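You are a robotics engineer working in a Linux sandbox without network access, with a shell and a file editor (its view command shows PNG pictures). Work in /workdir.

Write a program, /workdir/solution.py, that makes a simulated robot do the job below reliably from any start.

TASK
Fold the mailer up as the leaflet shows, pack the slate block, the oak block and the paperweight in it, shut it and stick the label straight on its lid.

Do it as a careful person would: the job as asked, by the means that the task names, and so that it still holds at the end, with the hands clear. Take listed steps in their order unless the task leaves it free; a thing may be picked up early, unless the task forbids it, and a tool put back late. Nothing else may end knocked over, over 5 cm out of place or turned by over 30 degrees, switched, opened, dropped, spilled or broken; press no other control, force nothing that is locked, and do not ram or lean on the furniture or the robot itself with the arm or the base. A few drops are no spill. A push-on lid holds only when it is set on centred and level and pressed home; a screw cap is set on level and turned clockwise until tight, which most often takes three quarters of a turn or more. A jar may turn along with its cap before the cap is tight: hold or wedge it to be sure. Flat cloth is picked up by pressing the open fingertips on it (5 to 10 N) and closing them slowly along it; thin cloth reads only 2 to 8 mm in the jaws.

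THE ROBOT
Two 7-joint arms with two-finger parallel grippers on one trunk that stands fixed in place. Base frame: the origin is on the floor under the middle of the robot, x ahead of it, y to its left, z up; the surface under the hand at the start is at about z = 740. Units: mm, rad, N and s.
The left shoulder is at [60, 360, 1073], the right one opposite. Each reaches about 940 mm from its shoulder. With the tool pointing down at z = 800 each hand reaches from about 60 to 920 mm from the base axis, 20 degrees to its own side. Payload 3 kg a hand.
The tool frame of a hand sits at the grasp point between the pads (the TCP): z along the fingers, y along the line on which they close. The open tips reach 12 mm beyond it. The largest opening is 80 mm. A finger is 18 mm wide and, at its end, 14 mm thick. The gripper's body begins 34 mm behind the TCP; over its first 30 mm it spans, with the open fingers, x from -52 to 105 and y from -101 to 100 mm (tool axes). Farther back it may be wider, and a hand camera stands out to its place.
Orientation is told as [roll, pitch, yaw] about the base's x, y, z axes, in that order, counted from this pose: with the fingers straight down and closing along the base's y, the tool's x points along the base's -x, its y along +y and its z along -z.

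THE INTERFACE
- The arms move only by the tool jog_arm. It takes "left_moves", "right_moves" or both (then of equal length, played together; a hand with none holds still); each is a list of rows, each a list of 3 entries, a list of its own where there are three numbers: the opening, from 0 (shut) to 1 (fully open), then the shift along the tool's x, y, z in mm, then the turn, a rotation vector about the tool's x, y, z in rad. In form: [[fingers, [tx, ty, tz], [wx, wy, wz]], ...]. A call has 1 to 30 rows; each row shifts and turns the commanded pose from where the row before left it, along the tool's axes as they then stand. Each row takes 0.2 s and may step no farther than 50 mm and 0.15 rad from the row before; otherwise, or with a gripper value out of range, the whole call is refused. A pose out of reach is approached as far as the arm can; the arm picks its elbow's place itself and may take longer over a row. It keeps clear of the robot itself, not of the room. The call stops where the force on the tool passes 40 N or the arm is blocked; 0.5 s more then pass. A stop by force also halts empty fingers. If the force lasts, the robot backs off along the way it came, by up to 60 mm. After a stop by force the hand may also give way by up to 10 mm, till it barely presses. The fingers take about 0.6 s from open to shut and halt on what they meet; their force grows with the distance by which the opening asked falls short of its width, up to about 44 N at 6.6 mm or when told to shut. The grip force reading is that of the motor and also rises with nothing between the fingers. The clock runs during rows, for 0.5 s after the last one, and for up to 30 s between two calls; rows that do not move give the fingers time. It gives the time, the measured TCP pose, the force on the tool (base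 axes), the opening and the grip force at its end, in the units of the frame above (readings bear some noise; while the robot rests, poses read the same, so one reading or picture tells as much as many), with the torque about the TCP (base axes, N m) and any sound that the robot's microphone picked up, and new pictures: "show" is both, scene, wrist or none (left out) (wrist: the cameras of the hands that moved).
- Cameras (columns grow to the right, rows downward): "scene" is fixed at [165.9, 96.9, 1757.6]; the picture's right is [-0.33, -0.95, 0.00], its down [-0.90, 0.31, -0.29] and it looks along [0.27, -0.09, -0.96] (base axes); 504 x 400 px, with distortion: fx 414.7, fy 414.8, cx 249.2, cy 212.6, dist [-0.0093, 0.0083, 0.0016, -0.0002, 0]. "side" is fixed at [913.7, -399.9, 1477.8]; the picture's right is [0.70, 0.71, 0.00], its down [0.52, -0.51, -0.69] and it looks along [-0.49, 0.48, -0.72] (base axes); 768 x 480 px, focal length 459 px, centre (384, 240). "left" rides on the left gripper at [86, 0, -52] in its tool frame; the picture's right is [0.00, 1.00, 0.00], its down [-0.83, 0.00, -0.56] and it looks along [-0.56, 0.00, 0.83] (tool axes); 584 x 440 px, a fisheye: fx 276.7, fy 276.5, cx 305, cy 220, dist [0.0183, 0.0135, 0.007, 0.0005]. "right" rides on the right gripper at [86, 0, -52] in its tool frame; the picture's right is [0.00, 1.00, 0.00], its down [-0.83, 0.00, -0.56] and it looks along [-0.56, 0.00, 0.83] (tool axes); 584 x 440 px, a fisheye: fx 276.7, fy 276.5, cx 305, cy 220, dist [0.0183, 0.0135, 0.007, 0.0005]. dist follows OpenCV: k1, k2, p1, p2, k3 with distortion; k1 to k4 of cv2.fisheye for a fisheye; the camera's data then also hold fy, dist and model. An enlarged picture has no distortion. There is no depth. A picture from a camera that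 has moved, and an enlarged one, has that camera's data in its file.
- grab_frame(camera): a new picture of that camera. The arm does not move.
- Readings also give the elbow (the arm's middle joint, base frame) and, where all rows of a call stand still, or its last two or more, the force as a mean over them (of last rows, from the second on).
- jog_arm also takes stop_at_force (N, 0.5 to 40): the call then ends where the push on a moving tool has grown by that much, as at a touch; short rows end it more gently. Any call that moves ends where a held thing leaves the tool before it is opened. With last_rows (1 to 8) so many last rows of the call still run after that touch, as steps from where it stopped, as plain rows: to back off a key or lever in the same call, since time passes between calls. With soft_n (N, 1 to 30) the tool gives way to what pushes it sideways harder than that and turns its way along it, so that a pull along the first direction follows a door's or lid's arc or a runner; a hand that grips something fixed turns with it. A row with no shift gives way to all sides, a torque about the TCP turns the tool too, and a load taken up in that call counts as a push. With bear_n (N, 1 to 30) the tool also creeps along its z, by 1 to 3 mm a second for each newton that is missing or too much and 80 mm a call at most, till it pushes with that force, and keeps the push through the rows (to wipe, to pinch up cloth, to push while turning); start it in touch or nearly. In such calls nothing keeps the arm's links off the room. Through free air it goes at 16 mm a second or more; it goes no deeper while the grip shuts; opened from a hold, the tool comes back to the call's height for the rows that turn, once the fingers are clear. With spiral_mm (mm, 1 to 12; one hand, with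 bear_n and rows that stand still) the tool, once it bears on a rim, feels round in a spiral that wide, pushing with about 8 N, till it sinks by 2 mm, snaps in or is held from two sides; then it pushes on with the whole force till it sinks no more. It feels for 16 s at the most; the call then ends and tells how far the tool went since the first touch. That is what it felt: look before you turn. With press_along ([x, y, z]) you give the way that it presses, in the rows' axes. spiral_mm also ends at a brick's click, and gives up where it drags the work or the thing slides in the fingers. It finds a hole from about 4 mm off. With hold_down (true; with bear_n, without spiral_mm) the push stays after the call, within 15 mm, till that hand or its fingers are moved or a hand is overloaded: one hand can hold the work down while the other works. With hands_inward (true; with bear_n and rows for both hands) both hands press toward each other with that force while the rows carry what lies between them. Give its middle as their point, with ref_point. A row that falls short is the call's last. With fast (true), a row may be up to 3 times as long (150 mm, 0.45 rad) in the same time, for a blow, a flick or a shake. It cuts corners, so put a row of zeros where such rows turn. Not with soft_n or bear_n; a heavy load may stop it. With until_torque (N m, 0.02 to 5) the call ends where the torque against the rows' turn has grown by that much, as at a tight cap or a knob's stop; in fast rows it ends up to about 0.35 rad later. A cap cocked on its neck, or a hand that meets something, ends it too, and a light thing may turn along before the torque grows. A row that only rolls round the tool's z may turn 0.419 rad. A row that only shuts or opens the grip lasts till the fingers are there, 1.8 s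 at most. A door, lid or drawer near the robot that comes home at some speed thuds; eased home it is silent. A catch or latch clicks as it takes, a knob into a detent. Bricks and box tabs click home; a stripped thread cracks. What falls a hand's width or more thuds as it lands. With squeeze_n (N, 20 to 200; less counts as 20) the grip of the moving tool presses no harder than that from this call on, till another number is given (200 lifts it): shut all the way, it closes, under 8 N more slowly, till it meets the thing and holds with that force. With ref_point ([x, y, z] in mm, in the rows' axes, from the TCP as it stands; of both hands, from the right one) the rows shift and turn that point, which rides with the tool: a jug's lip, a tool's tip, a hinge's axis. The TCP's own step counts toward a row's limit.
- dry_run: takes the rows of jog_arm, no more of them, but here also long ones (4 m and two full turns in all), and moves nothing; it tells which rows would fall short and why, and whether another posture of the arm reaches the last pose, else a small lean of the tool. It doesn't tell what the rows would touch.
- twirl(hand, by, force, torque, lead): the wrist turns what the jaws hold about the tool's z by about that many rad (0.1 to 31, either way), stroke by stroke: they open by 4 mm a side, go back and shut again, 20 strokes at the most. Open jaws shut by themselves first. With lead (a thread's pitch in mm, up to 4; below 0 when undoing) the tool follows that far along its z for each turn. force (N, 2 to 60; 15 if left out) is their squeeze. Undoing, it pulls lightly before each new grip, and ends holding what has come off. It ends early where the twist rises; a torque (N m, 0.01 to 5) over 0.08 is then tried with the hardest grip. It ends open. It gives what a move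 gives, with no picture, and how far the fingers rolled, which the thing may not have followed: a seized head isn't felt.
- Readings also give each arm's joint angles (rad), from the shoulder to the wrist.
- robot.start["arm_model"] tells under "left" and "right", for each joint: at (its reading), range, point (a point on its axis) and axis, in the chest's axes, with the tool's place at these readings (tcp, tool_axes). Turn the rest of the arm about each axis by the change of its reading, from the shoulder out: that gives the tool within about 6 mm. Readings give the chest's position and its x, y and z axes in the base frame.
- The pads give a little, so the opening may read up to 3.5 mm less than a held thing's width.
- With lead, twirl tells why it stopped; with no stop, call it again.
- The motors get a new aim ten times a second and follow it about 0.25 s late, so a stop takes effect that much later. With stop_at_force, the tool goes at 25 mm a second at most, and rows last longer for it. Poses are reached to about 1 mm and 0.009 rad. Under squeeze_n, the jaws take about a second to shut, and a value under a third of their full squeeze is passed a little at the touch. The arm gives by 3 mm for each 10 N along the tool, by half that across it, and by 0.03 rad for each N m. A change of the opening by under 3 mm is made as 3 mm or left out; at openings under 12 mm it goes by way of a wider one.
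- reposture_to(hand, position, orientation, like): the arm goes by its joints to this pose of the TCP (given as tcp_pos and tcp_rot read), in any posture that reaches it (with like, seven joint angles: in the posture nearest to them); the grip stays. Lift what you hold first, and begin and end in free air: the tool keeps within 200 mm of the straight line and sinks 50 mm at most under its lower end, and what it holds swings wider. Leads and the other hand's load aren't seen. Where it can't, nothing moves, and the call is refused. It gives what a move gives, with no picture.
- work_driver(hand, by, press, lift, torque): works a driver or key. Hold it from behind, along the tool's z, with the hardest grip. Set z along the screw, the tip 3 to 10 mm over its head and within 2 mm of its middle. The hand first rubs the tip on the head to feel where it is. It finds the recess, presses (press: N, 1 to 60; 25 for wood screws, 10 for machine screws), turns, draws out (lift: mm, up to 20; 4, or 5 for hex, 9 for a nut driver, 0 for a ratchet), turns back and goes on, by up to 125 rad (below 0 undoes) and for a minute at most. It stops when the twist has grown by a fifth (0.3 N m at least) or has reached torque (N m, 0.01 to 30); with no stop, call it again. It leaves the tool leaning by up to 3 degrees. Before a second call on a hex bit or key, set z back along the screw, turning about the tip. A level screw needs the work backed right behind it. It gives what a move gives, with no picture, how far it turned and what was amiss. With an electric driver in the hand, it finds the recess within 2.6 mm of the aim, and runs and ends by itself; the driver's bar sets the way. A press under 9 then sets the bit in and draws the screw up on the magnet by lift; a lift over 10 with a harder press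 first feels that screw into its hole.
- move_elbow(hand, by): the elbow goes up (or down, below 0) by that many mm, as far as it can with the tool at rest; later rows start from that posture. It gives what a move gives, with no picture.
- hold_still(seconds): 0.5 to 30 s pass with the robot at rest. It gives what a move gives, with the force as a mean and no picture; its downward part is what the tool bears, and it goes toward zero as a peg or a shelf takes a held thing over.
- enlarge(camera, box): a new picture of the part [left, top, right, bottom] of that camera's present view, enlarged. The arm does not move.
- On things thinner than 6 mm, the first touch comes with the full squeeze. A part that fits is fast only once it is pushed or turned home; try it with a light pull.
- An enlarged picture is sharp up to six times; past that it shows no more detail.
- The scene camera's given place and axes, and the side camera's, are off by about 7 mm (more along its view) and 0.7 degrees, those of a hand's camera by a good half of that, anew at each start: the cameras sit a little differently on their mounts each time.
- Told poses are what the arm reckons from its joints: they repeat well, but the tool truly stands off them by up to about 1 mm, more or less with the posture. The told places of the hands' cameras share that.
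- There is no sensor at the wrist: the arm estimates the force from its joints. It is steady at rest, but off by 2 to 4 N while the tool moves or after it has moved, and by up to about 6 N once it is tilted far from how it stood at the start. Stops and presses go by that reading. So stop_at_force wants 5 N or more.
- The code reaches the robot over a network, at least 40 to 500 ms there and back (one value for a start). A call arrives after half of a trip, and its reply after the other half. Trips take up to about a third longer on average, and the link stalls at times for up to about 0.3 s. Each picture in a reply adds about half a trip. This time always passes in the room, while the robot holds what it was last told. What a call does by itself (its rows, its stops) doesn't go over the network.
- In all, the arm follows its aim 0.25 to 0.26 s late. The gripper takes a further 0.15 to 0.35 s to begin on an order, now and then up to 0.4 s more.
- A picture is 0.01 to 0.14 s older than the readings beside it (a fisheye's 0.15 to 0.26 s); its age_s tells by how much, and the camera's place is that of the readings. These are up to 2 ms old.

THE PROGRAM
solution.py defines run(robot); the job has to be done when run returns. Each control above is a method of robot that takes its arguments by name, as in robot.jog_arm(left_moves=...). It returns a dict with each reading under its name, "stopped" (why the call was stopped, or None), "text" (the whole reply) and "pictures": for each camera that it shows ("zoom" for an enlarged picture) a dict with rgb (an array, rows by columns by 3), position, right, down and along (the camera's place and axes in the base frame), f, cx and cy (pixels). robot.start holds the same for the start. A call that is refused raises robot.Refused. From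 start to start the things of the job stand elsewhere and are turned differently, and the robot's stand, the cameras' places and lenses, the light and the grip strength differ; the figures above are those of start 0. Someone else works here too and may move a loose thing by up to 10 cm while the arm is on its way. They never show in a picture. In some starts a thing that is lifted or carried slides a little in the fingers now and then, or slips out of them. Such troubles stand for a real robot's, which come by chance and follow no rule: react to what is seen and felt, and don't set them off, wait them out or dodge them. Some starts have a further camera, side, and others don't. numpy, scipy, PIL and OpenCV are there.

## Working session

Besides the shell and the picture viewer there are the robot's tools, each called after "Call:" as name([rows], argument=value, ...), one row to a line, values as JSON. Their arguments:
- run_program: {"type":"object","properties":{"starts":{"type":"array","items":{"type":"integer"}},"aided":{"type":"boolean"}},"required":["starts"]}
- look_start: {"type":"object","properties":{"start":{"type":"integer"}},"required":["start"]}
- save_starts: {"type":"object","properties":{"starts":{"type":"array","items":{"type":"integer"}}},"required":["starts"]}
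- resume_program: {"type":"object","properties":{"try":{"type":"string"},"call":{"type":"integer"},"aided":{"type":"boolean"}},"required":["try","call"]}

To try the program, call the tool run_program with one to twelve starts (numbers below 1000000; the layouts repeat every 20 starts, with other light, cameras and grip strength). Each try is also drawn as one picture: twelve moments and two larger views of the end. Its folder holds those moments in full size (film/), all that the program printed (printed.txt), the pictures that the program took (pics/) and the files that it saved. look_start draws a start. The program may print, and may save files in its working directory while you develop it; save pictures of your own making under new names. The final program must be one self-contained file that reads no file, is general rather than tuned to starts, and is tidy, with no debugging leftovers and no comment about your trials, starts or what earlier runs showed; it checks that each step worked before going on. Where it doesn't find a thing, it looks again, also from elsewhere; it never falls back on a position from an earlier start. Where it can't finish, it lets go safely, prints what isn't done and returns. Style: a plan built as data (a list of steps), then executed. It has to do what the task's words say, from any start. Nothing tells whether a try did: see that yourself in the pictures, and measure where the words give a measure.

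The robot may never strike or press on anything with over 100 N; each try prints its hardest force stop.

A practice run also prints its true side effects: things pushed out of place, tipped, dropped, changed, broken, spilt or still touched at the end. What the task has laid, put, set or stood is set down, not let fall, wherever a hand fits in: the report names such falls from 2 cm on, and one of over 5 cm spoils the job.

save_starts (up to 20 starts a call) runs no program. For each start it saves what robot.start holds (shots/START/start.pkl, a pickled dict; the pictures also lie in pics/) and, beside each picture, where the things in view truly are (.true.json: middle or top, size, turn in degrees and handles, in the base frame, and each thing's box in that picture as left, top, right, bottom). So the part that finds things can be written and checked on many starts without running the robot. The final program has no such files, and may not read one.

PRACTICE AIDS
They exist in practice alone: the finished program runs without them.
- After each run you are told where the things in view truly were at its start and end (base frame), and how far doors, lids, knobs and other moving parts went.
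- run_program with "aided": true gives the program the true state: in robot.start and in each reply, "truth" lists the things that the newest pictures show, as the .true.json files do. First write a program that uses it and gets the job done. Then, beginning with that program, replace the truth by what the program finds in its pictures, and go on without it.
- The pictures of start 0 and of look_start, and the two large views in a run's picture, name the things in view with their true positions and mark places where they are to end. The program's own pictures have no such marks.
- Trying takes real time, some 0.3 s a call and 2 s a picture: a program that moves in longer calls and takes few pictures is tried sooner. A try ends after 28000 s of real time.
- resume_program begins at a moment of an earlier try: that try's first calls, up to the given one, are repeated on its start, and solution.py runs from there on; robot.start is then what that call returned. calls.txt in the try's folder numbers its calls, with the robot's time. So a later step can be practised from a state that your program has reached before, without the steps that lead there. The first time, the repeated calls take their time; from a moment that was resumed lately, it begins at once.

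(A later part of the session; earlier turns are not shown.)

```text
truly, at the start (base frame, mm): mailer middle [525.0, 28.0, 741.0], turned -2.0 degrees; slate block middle [704.0, -99.0, 748.0], turned -112.0 degrees; mailer inside top [525.0, 32.0, 743.0], turned -2.0 degrees; oak block middle [647.0, -202.0, 748.0], turned -29.0 degrees; paperweight middle [492.0, -184.0, 749.0], turned -17.0 degrees; label middle [697.0, 448.0, 815.0], turned -111.0 degrees; mailer right front ear middle [635.0, -59.0, 741.0], turned to -0.0 degrees (shut 90.0, open 0.0); lamp plug middle [740.0, -460.0, 932.0], turned 0.0 degrees; mailer front wall middle [522.0, -56.0, 741.0], turned to 0.0 degrees (shut 90.0, open 0.0); mailer tuck flap middle [534.0, 276.0, 741.0], turned to -0.0 degrees (shut 90.0, open 0.0); silver polish tin lid middle [605.0, -500.0, 879.0], turned -90.0 degrees; mailer lid middle [531.0, 197.0, 741.0], turned to -0.0 degrees (shut 90.0, open 0.0); silver polish tin middle [605.0, -500.0, 870.0], turned -90.0 degrees; mailer left lid wing middle [424.0, 200.0, 741.0], turned to 0.0 degrees (shut 90.0, open 0.0); mailer right outer wall middle [652.0, 24.0, 741.0], turned to -0.0 degrees (shut 90.0, open 0.0); mailer right wall top middle [689.0, 22.0, 741.0], turned to -0.0 degrees (shut 90.0, open 0.0)
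truly, at the end (base frame, mm): mailer middle [486.0, 35.0, 741.0], turned -86.0 degrees; slate block middle [477.0, 86.0, 751.0], turned -177.0 degrees; mailer inside top [490.0, 35.0, 743.0], turned -86.0 degrees; oak block middle [479.0, 47.0, 751.0], turned -177.0 degrees; paperweight middle [480.0, -1.0, 752.0], turned -176.0 degrees; label middle [486.0, 19.0, 808.0], turned -85.0 degrees; polishing cloth middle [435.0, -504.0, 861.0], its own corners [[336.0, -397.0, 861.0], [325.0, -591.0, 861.0], [522.0, -604.0, 862.0], [533.0, -410.0, 862.0]], 100% lying open; mailer left wall top middle [480.0, 125.0, 808.0], turned to 92.1 degrees (shut 90.0, open 0.0); silver polish tin lid middle [605.0, -500.0, 879.0], turned -90.0 degrees; silver polish tin middle [605.0, -500.0, 870.0], turned -90.0 degrees; mailer left outer wall middle [479.0, 128.0, 775.0], turned to 89.6 degrees (shut 90.0, open 0.0); mailer left front ear middle [451.0, 123.0, 774.0], turned to 89.5 degrees (shut 90.0, open 0.0); mailer left lid wing middle [482.0, 117.0, 782.0], turned to 89.0 degrees (shut 90.0, open 0.0); mailer right wall top middle [492.0, -55.0, 809.0], turned to 90.3 degrees (shut 90.0, open 0.0); mailer left inner wall middle [480.0, 121.0, 776.0], turned to 87.4 degrees (shut 90.0, open 0.0); mailer left back ear middle [508.0, 127.0, 773.0], turned to 89.5 degrees (shut 90.0, open 0.0)
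truly, parts that move: mailer right front ear turns from 90 (shut) to 0 (open) degrees: -0 at the start, -11 to 157.7 on the way, 89.5 at the end; mailer front wall turns from 90 (shut) to 0 (open) degrees: 0 at the start, 0 to 140.3 on the way, 89.3 at the end; mailer tuck flap turns from 90 (shut) to 0 (open) degrees: -0 at the start, -0 to 122.8 on the way, 88.1 at the end; mailer lid turns from 90 (shut) to 0 (open) degrees: -0 at the start, -5.2 to 91.5 on the way, 91.5 at the end; mailer left lid wing turns from 90 (shut) to 0 (open) degrees: 0 at the start, -8.2 to 91.2 on the way, 89 at the end; mailer right outer wall turns from 90 (shut) to 0 (open) degrees: -0 at the start, -0 to 90.6 on the way, 89.6 at the end; mailer right wall top turns from 90 (shut) to 0 (open) degrees: -0 at the start, -0 to 95 on the way, 90.3 at the end; mailer left back ear turns from 90 (shut) to 0 (open) degrees: 0 at the start, -5.4 to 161.3 on the way, 89.5 at the end

start 219: the program ran to its end; ended at 1636 s after 768 calls; force stops 2, the hardest at 40 N; side effects: none; picture: runs/110_start219/film.png
truly, at the start (base frame, mm): mailer middle [381.0, 53.0, 741.0], turned -71.0 degrees; slate block middle [643.0, -136.0, 748.0], turned 156.0 degrees; mailer inside top [385.0, 54.0, 743.0], turned -71.0 degrees; oak block middle [552.0, -151.0, 748.0], turned -166.0 degrees; paperweight middle [321.0, -218.0, 749.0], turned -45.0 degrees; label middle [545.0, 410.0, 815.0], turned -78.0 degrees; label feeder middle [584.0, 418.0, 777.0], turned -78.0 degrees; mailer tuck flap middle [616.0, 132.0, 741.0], turned to -0.0 degrees (shut 90.0, open 0.0); mailer left lid wing middle [506.0, 207.0, 741.0], turned to 0.0 degrees (shut 90.0, open 0.0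); mailer leaflet middle [864.0, 105.0, 873.0], turned -83.0 degrees; mailer lid middle [540.0, 106.0, 741.0], turned to -0.0 degrees (shut 90.0, open 0.0); silver polish tin lid middle [555.0, -500.0, 879.0], turned -90.0 degrees; silver polish tin middle [555.0, -500.0, 870.0], turned -90.0 degrees; mailer right inner wall middle [444.0, -137.0, 741.0], turned to -0.0 degrees (shut 90.0, open 0.0); polishing cloth middle [385.0, -504.0, 861.0], its own corners [[286.0, -397.0, 861.0], [275.0, -591.0, 861.0], [472.0, -604.0, 862.0], [483.0, -410.0, 862.0]], 100% lying open; lamp plug middle [690.0, -460.0, 932.0], turned 0.0 degrees
truly, at the end (base frame, mm): mailer middle [446.0, 31.0, 741.0], turned -88.0 degrees; slate block middle [439.0, 82.0, 751.0], turned -178.0 degrees; mailer inside top [450.0, 31.0, 743.0], turned -88.0 degrees; oak block middle [442.0, 43.0, 751.0], turned 2.0 degrees; paperweight middle [443.0, -6.0, 752.0], turned -178.0 degrees; label middle [445.0, 15.0, 808.0], turned -88.0 degrees; polishing cloth middle [385.0, -504.0, 861.0], its own corners [[286.0, -397.0, 861.0], [275.0, -591.0, 861.0], [472.0, -604.0, 862.0], [483.0, -410.0, 862.0]], 100% lying open; silver polish tin lid middle [555.0, -500.0, 879.0], turned -90.0 degrees; silver polish tin middle [555.0, -500.0, 870.0], turned -90.0 degrees; mailer left wall top middle [443.0, 121.0, 808.0], turned to 92.9 degrees (shut 90.0, open 0.0); label feeder middle [584.0, 418.0, 777.0], turned -78.0 degrees; mailer right wall top middle [450.0, -59.0, 808.0], turned to 92.5 degrees (shut 90.0, open 0.0); mailer left outer wall middle [443.0, 125.0, 775.0], turned to 89.6 degrees (shut 90.0, open 0.0); mailer left lid wing middle [445.0, 114.0, 782.0], turned to 88.1 degrees (shut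 90.0, open 0.0); mailer left inner wall middle [443.0, 118.0, 776.0], turned to 87.5 degrees (shut 90.0, open 0.0); mailer left front ear middle [414.0, 120.0, 774.0], turned to 89.5 degrees (shut 90.0, open 0.0)
truly, parts that move: mailer tuck flap turns from 90 (shut) to 0 (open) degrees: -0 at the start, -0 to 119.5 on the way, 88.1 at the end; mailer left lid wing turns from 90 (shut) to 0 (open) degrees: 0 at the start, -1.3 to 91.9 on the way, 88.1 at the end; mailer lid turns from 90 (shut) to 0 (open) degrees: -0 at the start, -5.1 to 91.5 on the way, 91.5 at the end; mailer right inner wall turns from 90 (shut) to 0 (open) degrees: -0 at the start, -0 to 112.6 on the way, 87.9 at the end; mailer right wall top turns from 90 (shut) to 0 (open) degrees: -0 at the start, -0.5 to 95 on the way, 92.5 at the end; mailer left back ear turns from 90 (shut) to 0 (open) degrees: 0 at the start, -0.9 to 161 on the way, 89.5 at the end; mailer right outer wall turns from 90 (shut) to 0 (open) degrees: -0 at the start, -0 to 90.6 on the way, 89.6 at the end; mailer left inner wall turns from 90 (shut) to 0 (open) degrees: -0 at the start, -0.2 to 109.3 on the way, 87.5 at the end

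start 205: the program ran to its end; ended at 1631 s after 725 calls; force stops 0; side effects: none; picture: runs/110_start205/film.png
truly, at the start (base frame, mm): mailer middle [543.0, 164.0, 741.0], turned -99.0 degrees; slate block middle [696.0, -118.0, 748.0], turned -97.0 degrees; mailer inside top [547.0, 163.0, 743.0], turned -99.0 degrees; oak block middle [619.0, -36.0, 748.0], turned -175.0 degrees; paperweight middle [474.0, -141.0, 749.0], turned 60.0 degrees; label middle [720.0, 420.0, 815.0], turned -122.0 degrees; mailer right inner wall middle [510.0, -33.0, 741.0], turned to -0.0 degrees (shut 90.0, open 0.0); mailer right wall top middle [516.0, 3.0, 741.0], turned to -0.0 degrees (shut 90.0, open 0.0); mailer right outer wall middle [522.0, 39.0, 741.0], turned to -0.0 degrees (shut 90.0, open 0.0); mailer left inner wall middle [576.0, 361.0, 741.0], turned to -0.0 degrees (shut 90.0, open 0.0); mailer right front ear middle [442.0, 67.0, 741.0], turned to -0.0 degrees (shut 90.0, open 0.0); mailer left wall top middle [570.0, 326.0, 741.0], turned to -0.0 degrees (shut 90.0, open 0.0); mailer left front ear middle [479.0, 289.0, 741.0], turned to -0.0 degrees (shut 90.0, open 0.0); mailer left outer wall middle [564.0, 289.0, 741.0], turned to -0.0 degrees (shut 90.0, open 0.0); mailer right back ear middle [607.0, 39.0, 741.0], turned to 0.0 degrees (shut 90.0, open 0.0); mailer left back ear middle [644.0, 262.0, 741.0], turned to 0.0 degrees (shut 90.0, open 0.0)
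truly, at the end (base frame, mm): mailer middle [498.0, 112.0, 741.0], turned -84.0 degrees; slate block middle [486.0, 161.0, 751.0], turned 6.0 degrees; mailer inside top [502.0, 112.0, 743.0], turned -84.0 degrees; oak block middle [492.0, 121.0, 751.0], turned -174.0 degrees; paperweight middle [496.0, 75.0, 752.0], turned 6.0 degrees; label middle [495.0, 97.0, 808.0], turned -81.0 degrees; polishing cloth middle [485.0, -454.0, 861.0], its own corners [[386.0, -347.0, 861.0], [375.0, -541.0, 861.0], [572.0, -554.0, 862.0], [583.0, -360.0, 862.0]], 100% lying open; mailer left wall top middle [489.0, 202.0, 808.0], turned to 93.3 degrees (shut 90.0, open 0.0); mailer left lid wing middle [491.0, 194.0, 782.0], turned to 88.3 degrees (shut 90.0, open 0.0); mailer left front ear middle [460.0, 199.0, 774.0], turned to 89.5 degrees (shut 90.0, open 0.0); mailer left outer wall middle [488.0, 205.0, 775.0], turned to 89.6 degrees (shut 90.0, open 0.0); mailer left inner wall middle [489.0, 198.0, 775.0], turned to 86.9 degrees (shut 90.0, open 0.0); mailer left back ear middle [517.0, 204.0, 773.0], turned to 89.5 degrees (shut 90.0, open 0.0); silver polish tin lid middle [655.0, -450.0, 879.0], turned -90.0 degrees; silver polish tin middle [655.0, -450.0, 870.0], turned -90.0 degrees; mailer lid middle [498.0, 112.0, 806.0], turned to 91.5 degrees (shut 90.0, open 0.0)
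truly, parts that move: mailer right inner wall turns from 90 (shut) to 0 (open) degrees: -0 at the start, -0 to 109.1 on the way, 87.1 at the end; mailer right wall top turns from 90 (shut) to 0 (open) degrees: -0 at the start, -0 to 95 on the way, 93.3 at the end; mailer right outer wall turns from 90 (shut) to 0 (open) degrees: -0 at the start, -0 to 90.4 on the way, 89.6 at the end; mailer left inner wall turns from 90 (shut) to 0 (open) degrees: -0 at the start, -0 to 109.3 on the way, 86.9 at the end; mailer right front ear turns from 90 (shut) to 0 (open) degrees: -0 at the start, -10 to 158 on the way, 89.5 at the end; mailer left wall top turns from 90 (shut) to 0 (open) degrees: -0 at the start, -0.6 to 99.1 on the way, 93.3 at the end; mailer left front ear turns from 90 (shut) to 0 (open) degrees: -0 at the start, -10 to 160 on the way, 89.5 at the end; mailer left outer wall turns from 90 (shut) to 0 (open) degrees: -0 at the start, -0.5 to 90.5 on the way, 89.6 at the end

start 206: the program ran to its end; ended at 1414 s after 700 calls; force stops 0; side effects: none; picture: runs/110_start206/film.png
truly, at the start (base frame, mm): mailer middle [562.0, 141.0, 741.0], turned -55.0 degrees; slate block middle [675.0, -180.0, 748.0], turned -86.0 degrees; mailer inside top [565.0, 143.0, 743.0], turned -55.0 degrees; oak block middle [784.0, -316.0, 748.0], turned -102.0 degrees; paperweight middle [612.0, -241.0, 749.0], turned -172.0 degrees; label middle [742.0, 436.0, 815.0], turned -100.0 degrees; mailer left back ear middle [566.0, 281.0, 741.0], turned to 0.0 degrees (shut 90.0, open 0.0); mailer left lid wing middle [638.0, 324.0, 741.0], turned to 0.0 degrees (shut 90.0, open 0.0); mailer left outer wall middle [489.0, 245.0, 741.0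], turned to -0.0 degrees (shut 90.0, open 0.0); mailer left wall top middle [468.0, 275.0, 741.0], turned to -0.0 degrees (shut 90.0, open 0.0); mailer back wall middle [631.0, 190.0, 741.0], turned to -0.0 degrees (shut 90.0, open 0.0); mailer left inner wall middle [447.0, 304.0, 741.0], turned to -0.0 degrees (shut 90.0, open 0.0); mailer lid middle [700.0, 237.0, 741.0], turned to -0.0 degrees (shut 90.0, open 0.0); mailer right front ear middle [558.0, 0.0, 741.0], turned to -0.0 degrees (shut 90.0, open 0.0); mailer left front ear middle [429.0, 185.0, 741.0], turned to -0.0 degrees (shut 90.0, open 0.0); mailer tuck flap middle [765.0, 283.0, 741.0], turned to -0.0 degrees (shut 90.0, open 0.0)
truly, at the end (base frame, mm): mailer middle [476.0, 61.0, 741.0], turned -87.0 degrees; slate block middle [472.0, 112.0, 751.0], turned 3.0 degrees; mailer inside top [480.0, 61.0, 743.0], turned -87.0 degrees; oak block middle [472.0, 72.0, 751.0], turned 3.0 degrees; paperweight middle [475.0, 24.0, 752.0], turned -177.0 degrees; label middle [473.0, 42.0, 808.0], turned -87.0 degrees; polishing cloth middle [485.0, -504.0, 861.0], its own corners [[386.0, -397.0, 861.0], [375.0, -591.0, 861.0], [572.0, -604.0, 862.0], [583.0, -410.0, 862.0]], 100% lying open; mailer left wall top middle [471.0, 151.0, 808.0], turned to 91.6 degrees (shut 90.0, open 0.0); mailer left outer wall middle [471.0, 154.0, 775.0], turned to 89.6 degrees (shut 90.0, open 0.0); mailer left lid wing middle [473.0, 144.0, 782.0], turned to 88.3 degrees (shut 90.0, open 0.0); mailer left front ear middle [442.0, 149.0, 774.0], turned to 89.5 degrees (shut 90.0, open 0.0); mailer left inner wall middle [471.0, 148.0, 776.0], turned to 88.6 degrees (shut 90.0, open 0.0); mailer left back ear middle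 [499.0, 153.0, 773.0], turned to 89.5 degrees (shut 90.0, open 0.0); silver polish tin lid middle [655.0, -500.0, 879.0], turned -90.0 degrees; silver polish tin middle [655.0, -500.0, 870.0], turned -90.0 degrees; mailer lid middle [477.0, 61.0, 806.0], turned to 91.5 degrees (shut 90.0, open 0.0)
truly, parts that move: mailer left back ear turns from 90 (shut) to 0 (open) degrees: 0 at the start, -1.2 to 160.8 on the way, 89.5 at the end; mailer left lid wing turns from 90 (shut) to 0 (open) degrees: 0 at the start, -1.4 to 89.7 on the way, 88.3 at the end; mailer left outer wall turns from 90 (shut) to 0 (open) degrees: -0 at the start, -1.1 to 90.5 on the way, 89.6 at the end; mailer left wall top turns from 90 (shut) to 0 (open) degrees: -0 at the start, -0.2 to 99.1 on the way, 91.6 at the end; mailer back wall turns from 90 (shut) to 0 (open) degrees: -0 at the start, -0.2 to 91.2 on the way, 91.1 at the end; mailer left inner wall turns from 90 (shut) to 0 (open) degrees: -0 at the start, -0.1 to 110.4 on the way, 88.6 at the end; mailer lid turns from 90 (shut) to 0 (open) degrees: -0 at the start, -5.2 to 91.5 on the way, 91.5 at the end; mailer right front ear turns from 90 (shut) to 0 (open) degrees: -0 at the start, -10.6 to 155.7 on the way, 89.5 at the end

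start 209: the program ran to its end; ended at 1008 s after 462 calls; force stops 1, the hardest at 59 N; side effects: none; picture: runs/110_start209/film.png
truly, at the start (base frame, mm): mailer middle [356.0, 194.0, 741.0], turned -97.0 degrees; slate block middle [605.0, -1.0, 748.0], turned -135.0 degrees; mailer inside top [360.0, 193.0, 743.0], turned -97.0 degrees; oak block middle [422.0, -136.0, 748.0], turned 94.0 degrees; paperweight middle [514.0, -164.0, 749.0], turned 42.0 degrees; label middle [449.0, 459.0, 815.0], turned -52.0 degrees; mailer left lid wing middle [536.0, 278.0, 741.0], turned to 0.0 degrees (shut 90.0, open 0.0); silver polish tin lid middle [505.0, -400.0, 879.0], turned -90.0 degrees; label feeder middle [480.0, 484.0, 777.0], turned -52.0 degrees; silver polish tin middle [505.0, -400.0, 870.0], turned -90.0 degrees; mailer left back ear middle [453.0, 295.0, 741.0], turned to 0.0 degrees (shut 90.0, open 0.0); mailer right lid wing middle [509.0, 67.0, 741.0], turned to 0.0 degrees (shut 90.0, open 0.0); mailer lid middle [523.0, 172.0, 741.0], turned to -0.0 degrees (shut 90.0, open 0.0); mailer tuck flap middle [602.0, 162.0, 741.0], turned to -0.0 degrees (shut 90.0, open 0.0); mailer right back ear middle [425.0, 71.0, 741.0], turned to 0.0 degrees (shut 90.0, open 0.0); mailer leaflet middle [775.0, 90.0, 873.0], turned -96.0 degrees
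truly, at the end (base frame, mm): mailer middle [364.0, 111.0, 741.0], turned -121.0 degrees; slate block middle [558.0, 281.0, 748.0], turned -180.0 degrees; mailer inside top [368.0, 109.0, 743.0], turned -121.0 degrees; oak block middle [281.0, -166.0, 748.0], turned 90.0 degrees; paperweight middle [680.0, 508.0, 749.0], turned 0.0 degrees; label middle [449.0, 459.0, 815.0], turned -52.0 degrees; silver polish tin lid middle [505.0, -400.0, 879.0], turned -90.0 degrees; silver polish tin middle [505.0, -400.0, 870.0], turned -90.0 degrees; polishing cloth middle [335.0, -404.0, 861.0], its own corners [[236.0, -297.0, 861.0], [225.0, -491.0, 861.0], [422.0, -504.0, 862.0], [433.0, -310.0, 862.0]], 100% lying open; mailer left lid wing middle [507.0, 150.0, 846.0], turned to -1.0 degrees (shut 90.0, open 0.0); mailer left front ear middle [378.0, 234.0, 774.0], turned to 11.9 degrees (shut 90.0, open 0.0); mailer tuck flap middle [478.0, 43.0, 920.0], turned to 1.1 degrees (shut 90.0, open 0.0); mailer left inner wall middle [467.0, 283.0, 742.0], turned to -0.3 degrees (shut 90.0, open 0.0); battery middle [383.0, -561.0, 891.0], turned -90.0 degrees; mailer left back ear middle [475.0, 175.0, 772.0], turned to 13.1 degrees (shut 90.0, open 0.0); mailer left wall top middle [448.0, 252.0, 742.0], turned to -0.2 degrees (shut 90.0, open 0.0)
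truly, parts that move: mailer left lid wing turns from 90 (shut) to 0 (open) degrees: 0 at the start, -9.8 to 0 on the way, -1 at the end; mailer left back ear turns from 90 (shut) to 0 (open) degrees: 0 at the start, -5.9 to 28.2 on the way, 13.1 at the end; mailer right lid wing turns from 90 (shut) to 0 (open) degrees: 0 at the start, -1.4 to 0.1 on the way, -0.4 at the end; mailer lid turns from 90 (shut) to 0 (open) degrees: -0 at the start, -0.2 to 21.7 on the way, 4.8 at the end; mailer tuck flap turns from 90 (shut) to 0 (open) degrees: -0 at the start, -0 to 5.5 on the way, 1.1 at the end; mailer right back ear turns from 90 (shut) to 0 (open) degrees: 0 at the start, -1.2 to 144.9 on the way, 85.6 at the end; mailer left wall top turns from 90 (shut) to 0 (open) degrees: -0 at the start, -1.8 to 0.8 on the way, -0.2 at the end; mailer left outer wall turns from 90 (shut) to 0 (open) degrees: -0 at the start, -1 to 2.7 on the way, 0.3 at the end
Stopped: the mailer is not to be seen standing on the table. Not done: raise the back wall, roll the right side in, roll the left side in, pack the slate block, pack the oak block, pack the paperweight, crease the lid, shut the lid, lay the label on, press the label down

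start 214: the program ran to its end; ended at 1526 s after 703 calls; force stops 0; side effects: none; picture: runs/110_start214/film.png
truly, at the start (base frame, mm): mailer middle [364.0, 50.0, 741.0], turned -78.0 degrees; slate block middle [692.0, -154.0, 748.0], turned 94.0 degrees; mailer inside top [368.0, 51.0, 743.0], turned -78.0 degrees; oak block middle [603.0, -119.0, 748.0], turned -155.0 degrees; paperweight middle [684.0, 31.0, 749.0], turned 82.0 degrees; label middle [430.0, 490.0, 815.0], turned -124.0 degrees; lamp plug middle [690.0, -410.0, 932.0], turned 0.0 degrees; silver polish tin lid middle [555.0, -450.0, 879.0], turned -90.0 degrees; silver polish tin middle [555.0, -450.0, 870.0], turned -90.0 degrees; mailer left lid wing middle [505.0, 190.0, 741.0], turned to 0.0 degrees (shut 90.0, open 0.0); mailer left back ear middle [422.0, 178.0, 741.0], turned to 0.0 degrees (shut 90.0, open 0.0); mailer left wall top middle [329.0, 210.0, 741.0], turned to -0.0 degrees (shut 90.0, open 0.0); mailer left inner wall middle [322.0, 246.0, 741.0], turned to -0.0 degrees (shut 90.0, open 0.0); label feeder middle [463.0, 468.0, 777.0], turned -124.0 degrees; mailer left outer wall middle [337.0, 174.0, 741.0], turned to -0.0 degrees (shut 90.0, open 0.0); mailer lid middle [529.0, 86.0, 741.0], turned to -0.0 degrees (shut 90.0, open 0.0)
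truly, at the end (base frame, mm): mailer middle [594.0, 141.0, 741.0], turned -99.0 degrees; slate block middle [597.0, 193.0, 751.0], turned 171.0 degrees; mailer inside top [598.0, 140.0, 743.0], turned -99.0 degrees; oak block middle [593.0, 153.0, 751.0], turned -9.0 degrees; paperweight middle [584.0, 106.0, 752.0], turned 172.0 degrees; label middle [590.0, 126.0, 808.0], turned -99.0 degrees; polishing cloth middle [385.0, -454.0, 861.0], its own corners [[286.0, -347.0, 861.0], [275.0, -541.0, 861.0], [472.0, -554.0, 862.0], [483.0, -360.0, 862.0]], 100% lying open; silver polish tin lid middle [555.0, -450.0, 879.0], turned -90.0 degrees; silver polish tin middle [555.0, -450.0, 870.0], turned -90.0 degrees; lamp plug middle [690.0, -410.0, 932.0], turned 0.0 degrees; label feeder middle [463.0, 468.0, 777.0], turned -124.0 degrees; mailer left wall top middle [608.0, 230.0, 808.0], turned to 93.2 degrees (shut 90.0, open 0.0); mailer left front ear middle [579.0, 234.0, 774.0], turned to 89.5 degrees (shut 90.0, open 0.0); mailer left lid wing middle [609.0, 222.0, 782.0], turned to 88.9 degrees (shut 90.0, open 0.0); mailer left outer wall middle [609.0, 233.0, 775.0], turned to 89.6 degrees (shut 90.0, open 0.0); mailer left inner wall middle [607.0, 226.0, 775.0], turned to 86.4 degrees (shut 90.0, open 0.0)
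truly, parts that move: mailer left lid wing turns from 90 (shut) to 0 (open) degrees: 0 at the start, -1.3 to 90.7 on the way, 88.9 at the end; mailer left back ear turns from 90 (shut) to 0 (open) degrees: 0 at the start, -1.2 to 160.8 on the way, 89.5 at the end; mailer left wall top turns from 90 (shut) to 0 (open) degrees: -0 at the start, -0.1 to 99.1 on the way, 93.2 at the end; mailer left inner wall turns from 90 (shut) to 0 (open) degrees: -0 at the start, -0.1 to 108.7 on the way, 86.4 at the end; mailer left outer wall turns from 90 (shut) to 0 (open) degrees: -0 at the start, -0.4 to 90.5 on the way, 89.6 at the end; mailer lid turns from 90 (shut) to 0 (open) degrees: -0 at the start, -4.9 to 91.5 on the way, 91.5 at the end; mailer right inner wall turns from 90 (shut) to 0 (open) degrees: -0 at the start, -0 to 112.9 on the way, 88.1 at the end; mailer right wall top turns from 90 (shut) to 0 (open) degrees: -0 at the start, -0.6 to 95 on the way, 92.3 at the end
```

```bash
cd /workdir; for d in runs/110_*; do echo "== $d"; cat $d/printed.txt | cut -c1-250; done; ls runs/110_start209 runs/110_start209/film; ls runs/110_start209/pics | tail -30
```

```text
== runs/110_start202
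== runs/110_start203
== runs/110_start205
== runs/110_start206
== runs/110_start208
== runs/110_start209
Stopped: the mailer is not to be seen standing on the table. Not done: raise the back wall, roll the right side in, roll the left side in, pack the slate block, pack the oak block, pack the paperweight, crease the lid, shut the lid, lay the label on,
== runs/110_start211
== runs/110_start213
== runs/110_start214
== runs/110_start215
== runs/110_start216
== runs/110_start219
runs/110_start209:
calls.txt
film
film.png
pics
printed.txt
solution.py

runs/110_start209/film:
00_0s.png
01_55s.png
02_105s.png
03_163s.png
04_249s.png
05_390s.png
06_562s.png
07_669s.png
08_753s.png
09_859s.png
10_933s.png
11_1008s.png
462_scene.json
462_scene.png
463_left.json
463_left.png
464_right.json
464_right.png
468_scene.json
468_scene.png
469_left.json
469_left.png
470_right.json
470_right.png
486_scene.json
486_scene.png
487_left.json
487_left.png
488_right.json
488_right.png
492_scene.json
492_scene.png
493_left.json
493_left.png
494_right.json
494_right.png
500_scene.json
500_scene.png
501_left.json
501_left.png
502_right.json
502_right.png
```

View /workdir/runs/110_start209/film.png

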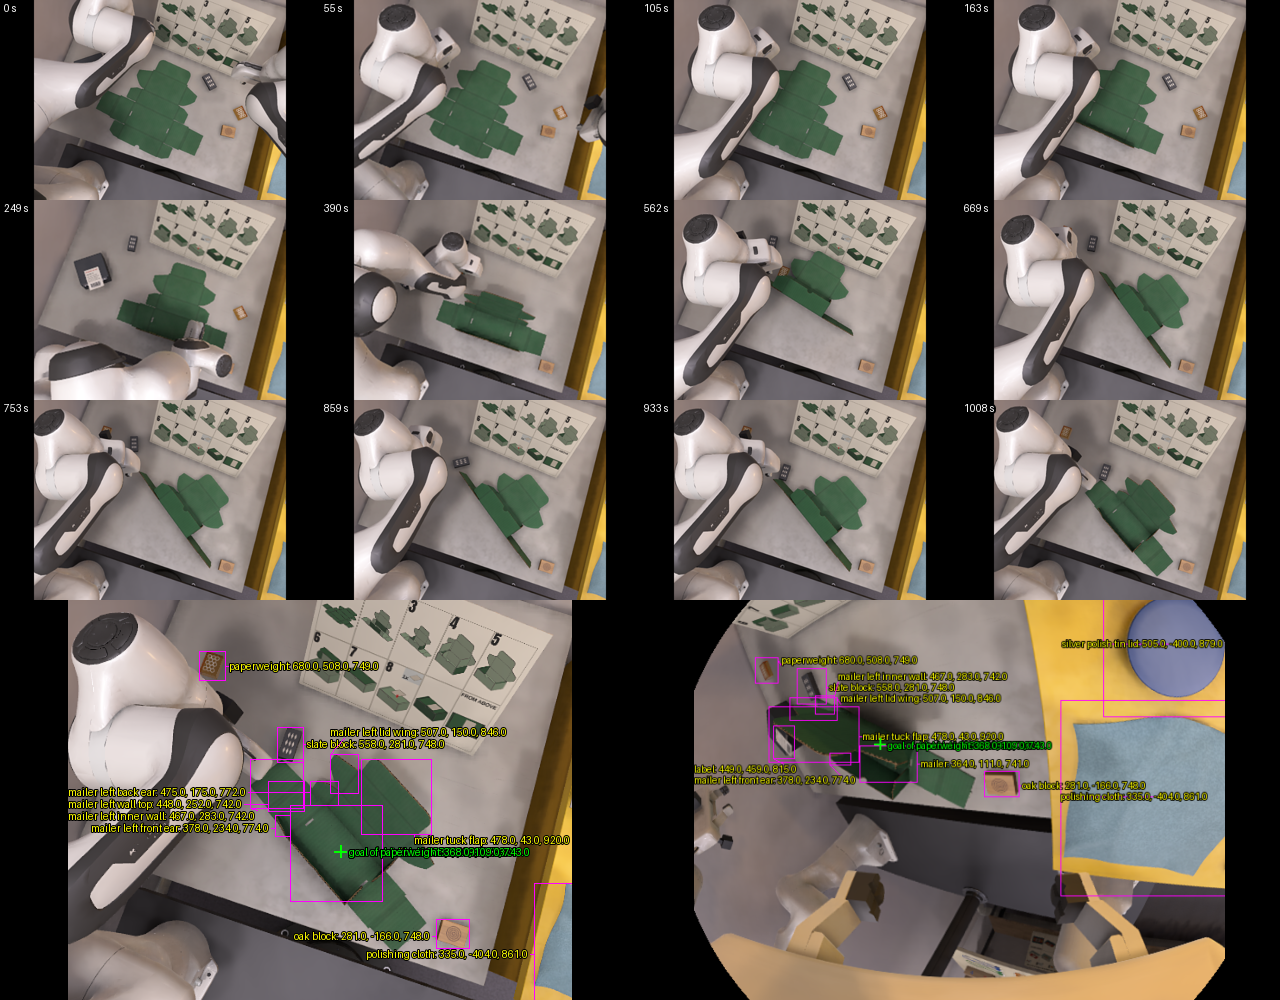

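```bash
cd /workdir && cat dev.sh tmp/lg.sh; sed -n 1,400p src/60_job.py
```

```text
#!/bin/bash
cd /workdir; cat src/[1-6]*.py tmp/dev4.py tmp/model.py "$@" > solution.py
#!/bin/bash
# lg.sh run [from to [width]]
f=$(ls -d /workdir/runs/$1*/log.txt | head -1)
if [ -z "$2" ]; then grep -E ' > |SETBACK|DEVI|^END|^STOPPED' $f | sed 's/stopped in row//; s/the force on the tool passed its limit/FORCE/; s/(the readings.*//' | cut -c1-170
else awk -v a=$2 -v b=$3 '$1+0>=a && $1+0<=b && /^  [0-9]/' $f | sed 's/ jog_//; s/the force on the tool passed its limit/FORCE/; s/(the readings.*//' | cut -c1-${4:-170}; fi
# ================================================================ carrying plans out

class Job:
    ATTEMPTS = 7

    def __init__(self, robot):
        self.arms = Arms(robot)
        self.linkages = {hand: Linkage(robot.start, hand) for hand in HANDS}
        self.planner, self.eyes = Planner(self.arms, self.linkages), Eyes(self.arms, self.linkages)
        self.world, self.frame, self.posture, self.put_backs = None, BASE, None, {}
        self.offset, self.tare = ({hand: np.zeros(3) for hand in HANDS} for _ in range(2))

    def undone(self):
        return [(stage, task) for stage in JOB for task in stage.tasks if not self.world or not task.done(self.world)]

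    def work(self):
        """Looks, does the first task that is not yet done, and looks again, till none is left."""
        self.world, attempts, fewest = self.eyes.survey(self), Counter(), np.inf
        while self.undone():
            before, (stage, task), fewest = self.world, self.undone()[0], min(fewest, len(self.undone()))
            plan = self.planner.next_plan(before, stage)
            if not plan or plan.margin < -30:
                raise Setback(f'found no safe way to {task.name}')
            attempts[fewest, task.name, plan.name] += 1
            if attempts[fewest, task.name, plan.name] > self.ATTEMPTS:
                raise Setback(f'could not {plan.name}')
            try:
                self.execute(plan.steps, plan.postures)
            except Setback as setback:
                if self.world is not plan.outcome and not isinstance(setback, Mishap):
                    self.planner.distrust(plan, before)
                self.let_go()
            self.go_to_lookouts(self.world)
            self.world = self.eyes.look(self, self.world, before if self.world is plan.outcome else plan.outcome)

    def execute(self, steps, postures=None):
        self.put_backs, self.arms.heard = {}, ''
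        for index, step in enumerate(steps):
            self.posture = postures.get(index) if postures else None
            getattr(self, type(step).__name__.lower())(*step)

    def let_go(self):
        """Draws the empty hands back, sets down what the others hold, and draws them back too."""
        def withdraw(hand):
            clear = self.arms.aim[hand]
            if not (self.world and self.world.carries_label(hand)):
                clear = opened(clear, max(clear[2], min(self.arms.width(hand) + 14, FULL)))
            for pose, speed in ((clear, 5), (backed(clear, 60), 10), (raised_to(backed(clear, 60), HIGH), 25)):
                self.arms.go({hand: [pose]}, speed)

        put_backs = self.put_backs
        for hand in sorted(HANDS, key=self.arms.holds):
            for attempt in range(4):
                with suppress(Setback):
                    if hand in put_backs and self.arms.holds(hand) and attempt < 2:
                        (self.frame, steps), self.offset[hand] = put_backs[hand], np.zeros(3)
                        self.execute(steps)
                    if self.arms.aim[hand][0][2] < TABLE + HIGH - 1:
                        withdraw(hand)
                    break

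    def go_to_lookouts(self, world, roll=0):
        """A hand that cannot get to its lookout stays where it is."""
        for hand in HANDS:
            pose, (position, axes, _) = lookout(hand, world.mailer, roll), self.arms.aim[hand]
            if np.linalg.norm(position - BASE.points(pose[0])) > 20 or abs(axes - pose[1]).max() > .3:
                steps = [Within(BASE), Reach(hand, opened(pose, 0) if world.carries_label(hand) else pose, HIGH)]
                postures = Rehearsal(steps, self.arms.aim).choose(self.linkages, self.arms.joints(), world.fixtures(), cKDTree([Z]))[1]
                with suppress(Setback):
                    self.execute(steps if postures else [], postures)

    # ------------------------------------------------------------ one method for each kind of step

    def within(self, place):
        self.frame = place

    def aloof(self, place, _load):
        self.frame = place

    def reach(self, hand, pose, height):
        goal, now = self.frame.pose(pose), self.arms.aim[hand]
        self.offset[hand] = np.zeros(3)
        if now[0][2] < TABLE + height - 1:
            self.arms.go({hand: [raised_to(now, height)]})
        start = raised_to(now, height), self.arms.joints()[hand]
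        stops = [(self.linkages[hand].tool_pose(posture), posture) for posture in self.linkages[hand].stations(start[1], self.posture)]
        for before, stop in zip([start, *stops], [*stops, (raised_to(goal, height), self.posture)]):
            try:
                self.arms.swing(hand, *stop)
            except Setback:
                self.arms.swing(hand, *before)
                raise
        if goal[0][2] < TABLE + height - 1 or abs(goal[2] - now[2]) > 1:
            easing = [shifted(goal, z=z) for z in (60, 35, 15, 0) if z == 0 or goal[0][2] + z < TABLE + height]
            self.arms.go({hand: [raised_to(goal, height), *easing]})

    def move(self, paths, speed, options=()):
        return self.arms.go({hand: [self.frame.pose(shifted(pose, *self.offset[hand])) for pose in path]
                             for hand, path in paths.items()}, speed, **dict(options))

    def touch(self, hand, pose):
        self.tare[hand] = self.push(hand)
        if not self.move({hand: [shifted(pose, z=-8)]}, 2.5, {'stop_at_force': 5}):
            raise Setback(f'the {hand} hand felt nothing under it')
        self.offset[hand][2] = self.frame.local(self.arms.pose(hand)[0])[2] - pose[0][2]

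    def press(self, hand, force):
        for _ in range(4):
            lack = force - (self.push(hand) - self.tare[hand])
            if abs(lack).max() > 2.5:
                step = self.frame.axes @ np.clip(lack / (5, 5, 3), -5, 5)
                self.arms.go({hand: [shifted(self.arms.aim[hand], *step)]}, 2)

    def wait(self, seconds):
        self.arms.call('hold_still', seconds=seconds)

    def call(self, function):
        function(self)

    def putback(self, hand, steps):
        self.put_backs[hand] = self.frame, steps

    def expect(self, world):
        self.world = world

    # ------------------------------------------------------------ for the steps that sense

    def push(self, hand):
        return self.arms.push(hand) @ self.frame.axes

    def glance_at_block(self, hand, name):
        """Looks at the block from just above it, and aims at where it is now."""
        seen = self.eyes.block_under(hand, name, self.frame)
        self.world = replace(self.world, blocks={**self.world.blocks, name: seen or NOWHERE})
        if not seen or seen.distance(self.frame) > 12 or abs(self.frame.turn_to(seen)) > 12:
            raise Mishap(f'the {name} is not where it was')
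        self.frame = seen

    def glance_at_label(self, hand):
        seen = self.eyes.label_under(hand, self.frame)
        if not seen or seen.distance(self.frame) > 20 or abs(self.frame.turn_to(seen)) > 10:
            self.world = replace(self.world, feeder=NOWHERE)
            raise Mishap('the label is not where it was')
        self.frame = seen.seen_from(self.frame.side)

    def check_feeder(self, hand):
        if self.eyes.label_under(hand, self.frame):
            raise Setback('the label stayed on the feeder')


def run(robot):
    job = Job(robot)
    try:
        job.work()
    except Setback as setback:
        job.let_go()
        print(f'Stopped: {setback}. Not done:', ', '.join(task.name for _, task in job.undone()))
```

```bash
cd /workdir && cat src/50_plan.py
```

```text
# ================================================================ the job, as a list of tasks

# A task's build(world, **way) gives its steps; its leeway is how much nearer to the fixtures it has to take the hands (mm).
# A stage is done in one place, best near its site: x, and y from the bench.
Task = namedtuple('Task', 'name done build ways result leeway', defaults=[0])
Stage = namedtuple('Stage', 'site tasks')
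Plan = namedtuple('Plan', 'name way margin steps postures reach outcome')


def fold(name, done, build, ways, result):
    def in_place(world, side, **way):
        return [Within(world.mailer.seen_from(side)), *build(mirrored_angles(world.angles, side), **way)]
    return Task(name, done, in_place, ways, lambda world: world.folded(result))


def past(least, *panels):
    return lambda world: all(world.angles[panel] >= least for panel in panels)


def at_end(*ends):
    """The hand on the side of that end works there, and the other one holds."""
    return [dict(side=end, holder=HANDS[end < 0], worker=HANDS[end > 0]) for end in ends]


def any_way(**choices):
    return [dict(side=side, holder=holder, worker=worker, **dict(zip(choices, values)))
            for values in product(*choices.values()) for side in (1, -1) for holder, worker in (HANDS, HANDS[::-1])]


def grasps(*cameras):
    return [dict(hand=hand, camera=camera, height=height) for height in CARRY for hand in HANDS[::-1] for camera in cameras]


def side_wall(name, end):
    ears, outer = [('front ear', end), ('back ear', end)], ('outer', end)
    roll = fold(f'roll the {name} side in', lambda world: world.locked(end), roll_side, at_end(end), {})
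    return [fold(f'fold the {name} ears in', lambda world: past(68, *ears)(world) or past(22, outer)(world), fold_ears, at_end(end),
                 dict.fromkeys(ears, 87)),
            fold(f'raise the {name} side', past(22, outer), raise_side, at_end(end), {outer: 38}),
            roll._replace(result=lambda world: world.with_latched(end))]


def packing(name):
    def without(world):
        return replace(world, blocks={other: place for other, place in world.blocks.items() if other != name})
    return Task(f'pack the {name}', lambda world: name not in world.blocks, partial(pack_block, name=name), grasps(0, 180), without)


WINGS = ('wing', 1), ('wing', -1)

JOB = [
    Stage(None, [
        fold('loosen the front wall', past(7, 'front'), loosen_front, any_way(turn=(0, 25, -25)), {'front': 14}),
        fold('raise the front wall', past(68, 'front'), raise_front, any_way(turn=(0, 25), skew=(1, -1)), {'front': 82})]),
    Stage((460, 350), [
        fold('raise the back wall', past(55, 'back'), raise_back, at_end(1, -1), {'back': 78})]),
    Stage((475, 425), side_wall('right', 1)),
    Stage((490, 385), side_wall('left', -1)),
    Stage((490, 385), [
        *map(packing, BLOCKS),
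        fold('crease the tuck', past(25, 'tuck'), crease_tuck,
             [dict(side=1, holder='right', worker='left'), dict(side=-1, holder='left', worker='right')], {'tuck': 42}),
        fold('crease the lid', past(17, 'lid'), crease_lid,
             [dict(side=1, worker='left'), dict(side=-1, worker='right')], {'lid': 35, 'tuck': 36}),
        fold('crease the left wing', past(20, WINGS[1]), crease_wing, at_end(-1), {WINGS[1]: 34, 'lid': 28}),
        fold('crease the right wing', past(20, WINGS[0]), crease_wing, at_end(1), {WINGS[0]: 34, 'lid': 26}),
        fold('put the wings in', past(75, *WINGS), put_wings_in, at_end(1), {**dict.fromkeys(WINGS, 88), 'lid': 39, 'tuck': 40}),
        fold('shut the lid', past(85, 'lid'), shut_lid, at_end(-1, 1), {'lid': 91, 'tuck': 90}),
        Task('lay the label on', lambda world: world.label, stick_label,
             any_way(steep=(0, 18), slew=(0, 22, -22, 45, -45), skew=(25, 45, 0)),
             lambda world: replace(world, label=world.mailer, peeled=None), leeway=8),
        Task('press the label down', lambda world: world.label and world.pressed, press_label,
             [dict(hand=hand, bearing=bearing) for bearing in (-90, -65, -115, 90, 65, 115) for hand in HANDS],
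             lambda world: replace(world, pressed=True))]),
]


# ================================================================ choosing where and how to do a task

def lookout(hand, target, roll=0):
    """A pose, clear of the work, from which the hand's camera sees the target."""
    position = REST[hand][0]
    away = position[:2] - (target.x, target.y)
    bearing = np.degrees(np.arctan2(away[1], away[0]))
    slant = np.degrees(np.arctan2(np.linalg.norm(away) + 86, position[2] + 30))
    return position, attitude(bearing + roll, max(0, slant - 27), bearing), FULL


MARGINS, COSTS = (-60, 4, 16), (332, 12, 0)     # what it counts against a site that a task there has so small a margin (mm)


def shortfall(plans):
    return sum(np.interp(plan.margin, MARGINS, COSTS) for plan in plans)


class Planner:
    GOOD = 20.      # a margin, in mm, that leaves nothing to be wished

    def __init__(self, arms, linkages):
        self.arms, self.linkages = arms, linkages
        self.accepted = {}          # for each run of tasks, by its last, the shortfall at the best site that was found
        self.chosen = {}            # for each task, its site and how many tasks are to be done there
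        self.known = {}             # for each task, the best way last found and its margin
        self.refusals = Counter()   # for each task, how often it has ruled out a site
        self.regrasped = Counter()  # for each block, how often it was set down anew for a better grasp
        self.failures = []          # task, way and where the mailer stood

    def distrust(self, plan, world):
        self.failures.append((plan.name, plan.way, world.mailer))
        self.chosen.clear()

    def rehearse(self, world, task, way, at_least):
        outcome = task.result(world)
        steps = task.build(world, **way)
        used = {step.hand for step in steps if isinstance(step, Reach)}
        steps += [Expect(outcome), Within(BASE), *[Reach(hand, lookout(hand, outcome.mailer), HIGH) for hand in HANDS if hand in used]]
        failed = sum((name, tried) == (task.name, str(way)) and site.distance(world.mailer) < 40 for name, tried, site in self.failures)
        rehearsal, fixtures, doubt = Rehearsal(steps, self.arms.aim), world.fixtures(), 10 * failed + way.get('height', 0) / 40 + way.get('steep', 0) / 1.3
        (reach, aloof), cloud = rehearsal.hand_balls(), cKDTree(world.mailer.points(mailer_points(world.angles)))
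        margin, postures = min(clearance(reach, fixtures) + task.leeway, self.GOOD + 5), None
        if aloof.any():
            margin = min(margin, cloud_clearance(reach[aloof], cloud) + 6)
        if margin - doubt > at_least:
            arm_margin, postures = rehearsal.choose(self.linkages, self.arms.joints(), fixtures, cloud, at_least + doubt)
            margin = min(margin, arm_margin)
        return Plan(task.name, str(way), margin - doubt, steps, postures, reach, outcome)

    def best_way(self, world, task, at_least=-60.):
        """The first way of doing a task that keeps a good margin, or else the best one; None if none is above `at_least`.
        The way that was best before is tried first, and is kept if what limits it has not changed."""
        best, (known_way, known_margin) = None, self.known.get(task.name, (None, np.inf))
        for way in sorted(task.ways, key=lambda way: str(way) != known_way):
            plan = self.rehearse(world, task, way, at_least)
            if plan.postures and plan.margin > at_least:
                best, at_least = plan, plan.margin + 1
                self.known[task.name] = plan.way, plan.margin
            if plan.way == known_way and abs(plan.margin - known_margin) < .1 or best and best.margin > self.GOOD + 3:
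                break
        return best

    def all_in_turn(self, world, tasks, allowed):
        """Plans for these tasks, or None if their shortfall is more than is allowed. Those that were tight before are tried first."""
        worlds, plans = [world], {}
        for task in tasks:
            worlds.append(task.result(worlds[-1]))
        for task, before in sorted(zip(tasks, worlds), key=lambda pair: -self.refusals[pair[0].name]):
            at_least = np.interp(allowed - shortfall(plans.values()), COSTS[::-1], MARGINS[::-1])
            plan = plans[task.name] = self.best_way(before, task, at_least)
            if not plan:
                self.refusals[task.name] += 1
                return None
        return [plans[task.name] for task in tasks]

    @staticmethod
    def free_room(world, places):
        """The least room round the mailer in these places, where its floor has to be on the table."""
        points, floor = mailer_points(world.angles), np.c_[rectangle(186, 103), np.zeros(4)]
        outline = np.vstack([place.points(points) for place in places])
        nearest = min(place.points(floor)[:, 0].min() for place in places)
        return min(clearance(as_balls(outline), world.fixtures()), nearest - world.edge)

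    def sites(self, world, stage):
        """Places with room for the mailer: close together near the stage's site, and sparser further off."""
        x, y = max(stage.site[0], world.edge + 75), world.bench + stage.site[1]
        offsets = sorted(product(range(-120, 151, 30), range(-180, 91, 30), range(-24, 25, 12)),
                         key=lambda offset: np.linalg.norm(np.multiply(offset, (1, 1.2, 5))))
        sites = [Place(x + dx, y + dy, turn - 90) for dx, dy, turn in offsets]
        sites = [site for site in sites if self.free_room(world, [site]) > 15]
        return (sites[:30] + sites[30::3])[:100]

    def route(self, world, goal):
        """Places through which the mailer can be drawn to the goal."""
        def through(*places):
            legs = zip(places, places[1:])
            return [a.towards(b, share) for a, b in legs
                    for share in np.linspace(0, 1, 2 + int(max(a.distance(b) / 25, abs(a.turn_to(b)) / 7)))[1:]]

        start = world.mailer
        needed = min(15, self.free_room(world, [start]) - 1)
        ways = [through(start, goal)]
        if self.free_room(world, ways[0]) < needed:
            middle = start.towards(goal, .5)
            ways += [through(start, Place(middle.x + dx, middle.y + dy, start.towards(goal, share).yaw), goal)
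                     for dx, dy, share in product(range(-100, 101, 50), range(-100, 101, 50), (0, .5, 1))]
        return max(ways, key=lambda way: min(self.free_room(world, way), needed) - .1 * len(way))

    def best_site(self, world, stage, tasks):
        """Where these tasks can best be done in turn, and their least margin there."""
        site, plans = world.mailer, self.all_in_turn(world, tasks, COSTS[0])
        least = shortfall(plans) + max(0, -self.free_room(world, [site])) if plans else COSTS[0]
        if least > self.accepted.get(tasks[-1].name, 0) + 10:
            least -= 8
            for tried, other in enumerate(self.sites(world, stage)):
                if least <= .4 * tried:
                    break
                there = self.all_in_turn(replace(world, mailer=other), tasks, least)
                if there:
                    site, plans, least = other, there, shortfall(there)
            self.accepted[tasks[-1].name] = least
        return site, min(plan.margin for plan in plans) if plans else MARGINS[0]

    def choose_site(self, world, stage, tasks):
        """Where the mailer is to stand for the first of these tasks and, if one place serves them all, for the others; and their plans there."""
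        def is_movable(state):
            return stage.site and state.angles['lid'] < 15

        name = tasks[0].name
        if is_movable(world) and name not in self.chosen:
            site, margin = self.best_site(world, stage, tasks)
            if margin < MARGINS[1] and len(tasks) > 1 and is_movable(tasks[0].result(world)):
                tasks = tasks[:1]
                site = self.best_site(world, stage, tasks)[0]
            self.chosen[name] = site, len(tasks)
        site, count = self.chosen[name] if is_movable(world) else (world.mailer, 1)
        if site.distance(world.mailer) < 8 and abs(site.turn_to(world.mailer)) < 4:
            site = world.mailer
        there = replace(world, mailer=site)
        return site, self.all_in_turn(there, tasks[:count], COSTS[0]) or self.all_in_turn(there, tasks[:1], COSTS[0])

    @staticmethod
    def room_for(world, places, plans):
        """Balls that cover the room which the mailer and the hands need close above the table."""
        points = mailer_points(world.angles)
        balls = np.vstack([np.empty((0, 4))] + [as_balls(place.points(points)) for place in places]
                          + [plan.reach for plan in plans if len(plan.outcome.blocks) == len(world.blocks)])
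        return balls[balls[:, 2] - balls[:, 3] < TABLE + 35]

    def parking(self, world, name, needed, wanted):
        """A plan that takes a block out of the room that is needed next and, if it can, of that wanted later."""
        def stretch(points, shoulder):
            return np.maximum(0, abs(np.linalg.norm(points[..., :2] - shoulder, axis=-1) - 560) - 180)

        others, here = [block_box(*other) for other in world.blocks.items() if other[0] != name], world.blocks[name].origin
        spots = level_grid(np.arange(world.edge + 55, world.leaflet.x, 25), world.bench + np.arange(60, TABLE_WIDTH, 25), 10).reshape(-1, 3)
        balls = np.c_[spots, np.full(len(spots), 40)][:, None]
        spots, balls = (values[(gap(balls, needed) > 15) & (clearance(balls, others) > 0)] for values in (spots, balls))
        merits = (np.clip(gap(balls, wanted), -10, 25) + 3 * np.minimum(clearance(balls, others), 25)
                  + 1.5 * np.minimum(clearance(balls, world.fixtures()), 85) - .1 * np.linalg.norm(spots - here, axis=1)
                  + .3 * np.minimum(np.linalg.norm(spots - world.mailer.origin, axis=1), 330)
                  - .6 * np.minimum(*[stretch(spots, shoulder) + stretch(here, shoulder) for shoulder in ((60, -360), (60, 360))]))
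        best = None
        for tried in range(min(16, len(spots))):
            point = spots[merits.argmax()]
            merits -= np.interp(np.linalg.norm(spots - point, axis=1), [0, 10, 100], [999, 30, 0])
            for camera, spot in product((0, 90), turned_about(point, (0, 90))):
                task = Task(f'move the {name} aside', None, partial(park_block, name=name, spot=spot), grasps(camera, camera + 180),
                            lambda before: replace(before, blocks={**before.blocks, name: spot}))
                best = self.best_way(world, task, best.margin + 2 if best else -20) or best
                if best and best.margin >= self.GOOD - 5 - tried:
                    return best
        return best

    def regrasping(self, world):
        """A plan that sets a block down anew if, where it lies, it is hard to take the way it is packed."""
        room = self.room_for(world, [world.mailer], [])
        for name in world.blocks:
            taking = self.best_way(world, Task(f'take the {name}', None, partial(take_block, name=name), grasps(0, 180), replace))
            margin = taking.margin if taking else MARGINS[0]
            plan = margin < 3 and self.regrasped[name] < 3 and self.parking(world, name, room, room)
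            if plan and plan.margin > margin + 8:
                self.regrasped[name] += 1
                return plan
        return None

    def next_plan(self, world, stage):
        """What to do next for this stage: clear a block away, slide the mailer, or its next task."""
        tasks = [task for task in stage.tasks if not task.done(world)]
        regrasping = stage is JOB[-1] and self.regrasping(world)
        if regrasping:
            return regrasping
        site, plans = self.choose_site(world, stage, tasks)
        way = [world.mailer]
        if plans and site is not world.mailer:
            way += self.route(world, site)
            ways = [dict(side=side, holder=holder) for side, holder in ((1, 'left'), (-1, 'right'), (1, 'right'), (-1, 'left'))]
            plans.insert(0, self.best_way(world, Task('slide the mailer', None, partial(slide, way=way[1:]), ways,
                                                      lambda before: replace(before, mailer=site))))
        if not plans or not plans[0]:
            return None
        needed = self.room_for(world, way if len(way) > 1 else [], plans if len(way) > 1 or not stage.site else plans[:1])
        for name, place in world.blocks.items():
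            if len(needed) and clearance(needed, [block_box(name, place)]) < (8 if len(way) == 1 else 14):
                parking = self.parking(world, name, needed, np.vstack([needed, self.room_for(world, way[-1:], plans)]))
                if parking:
                    return parking
        return plans[0]
```

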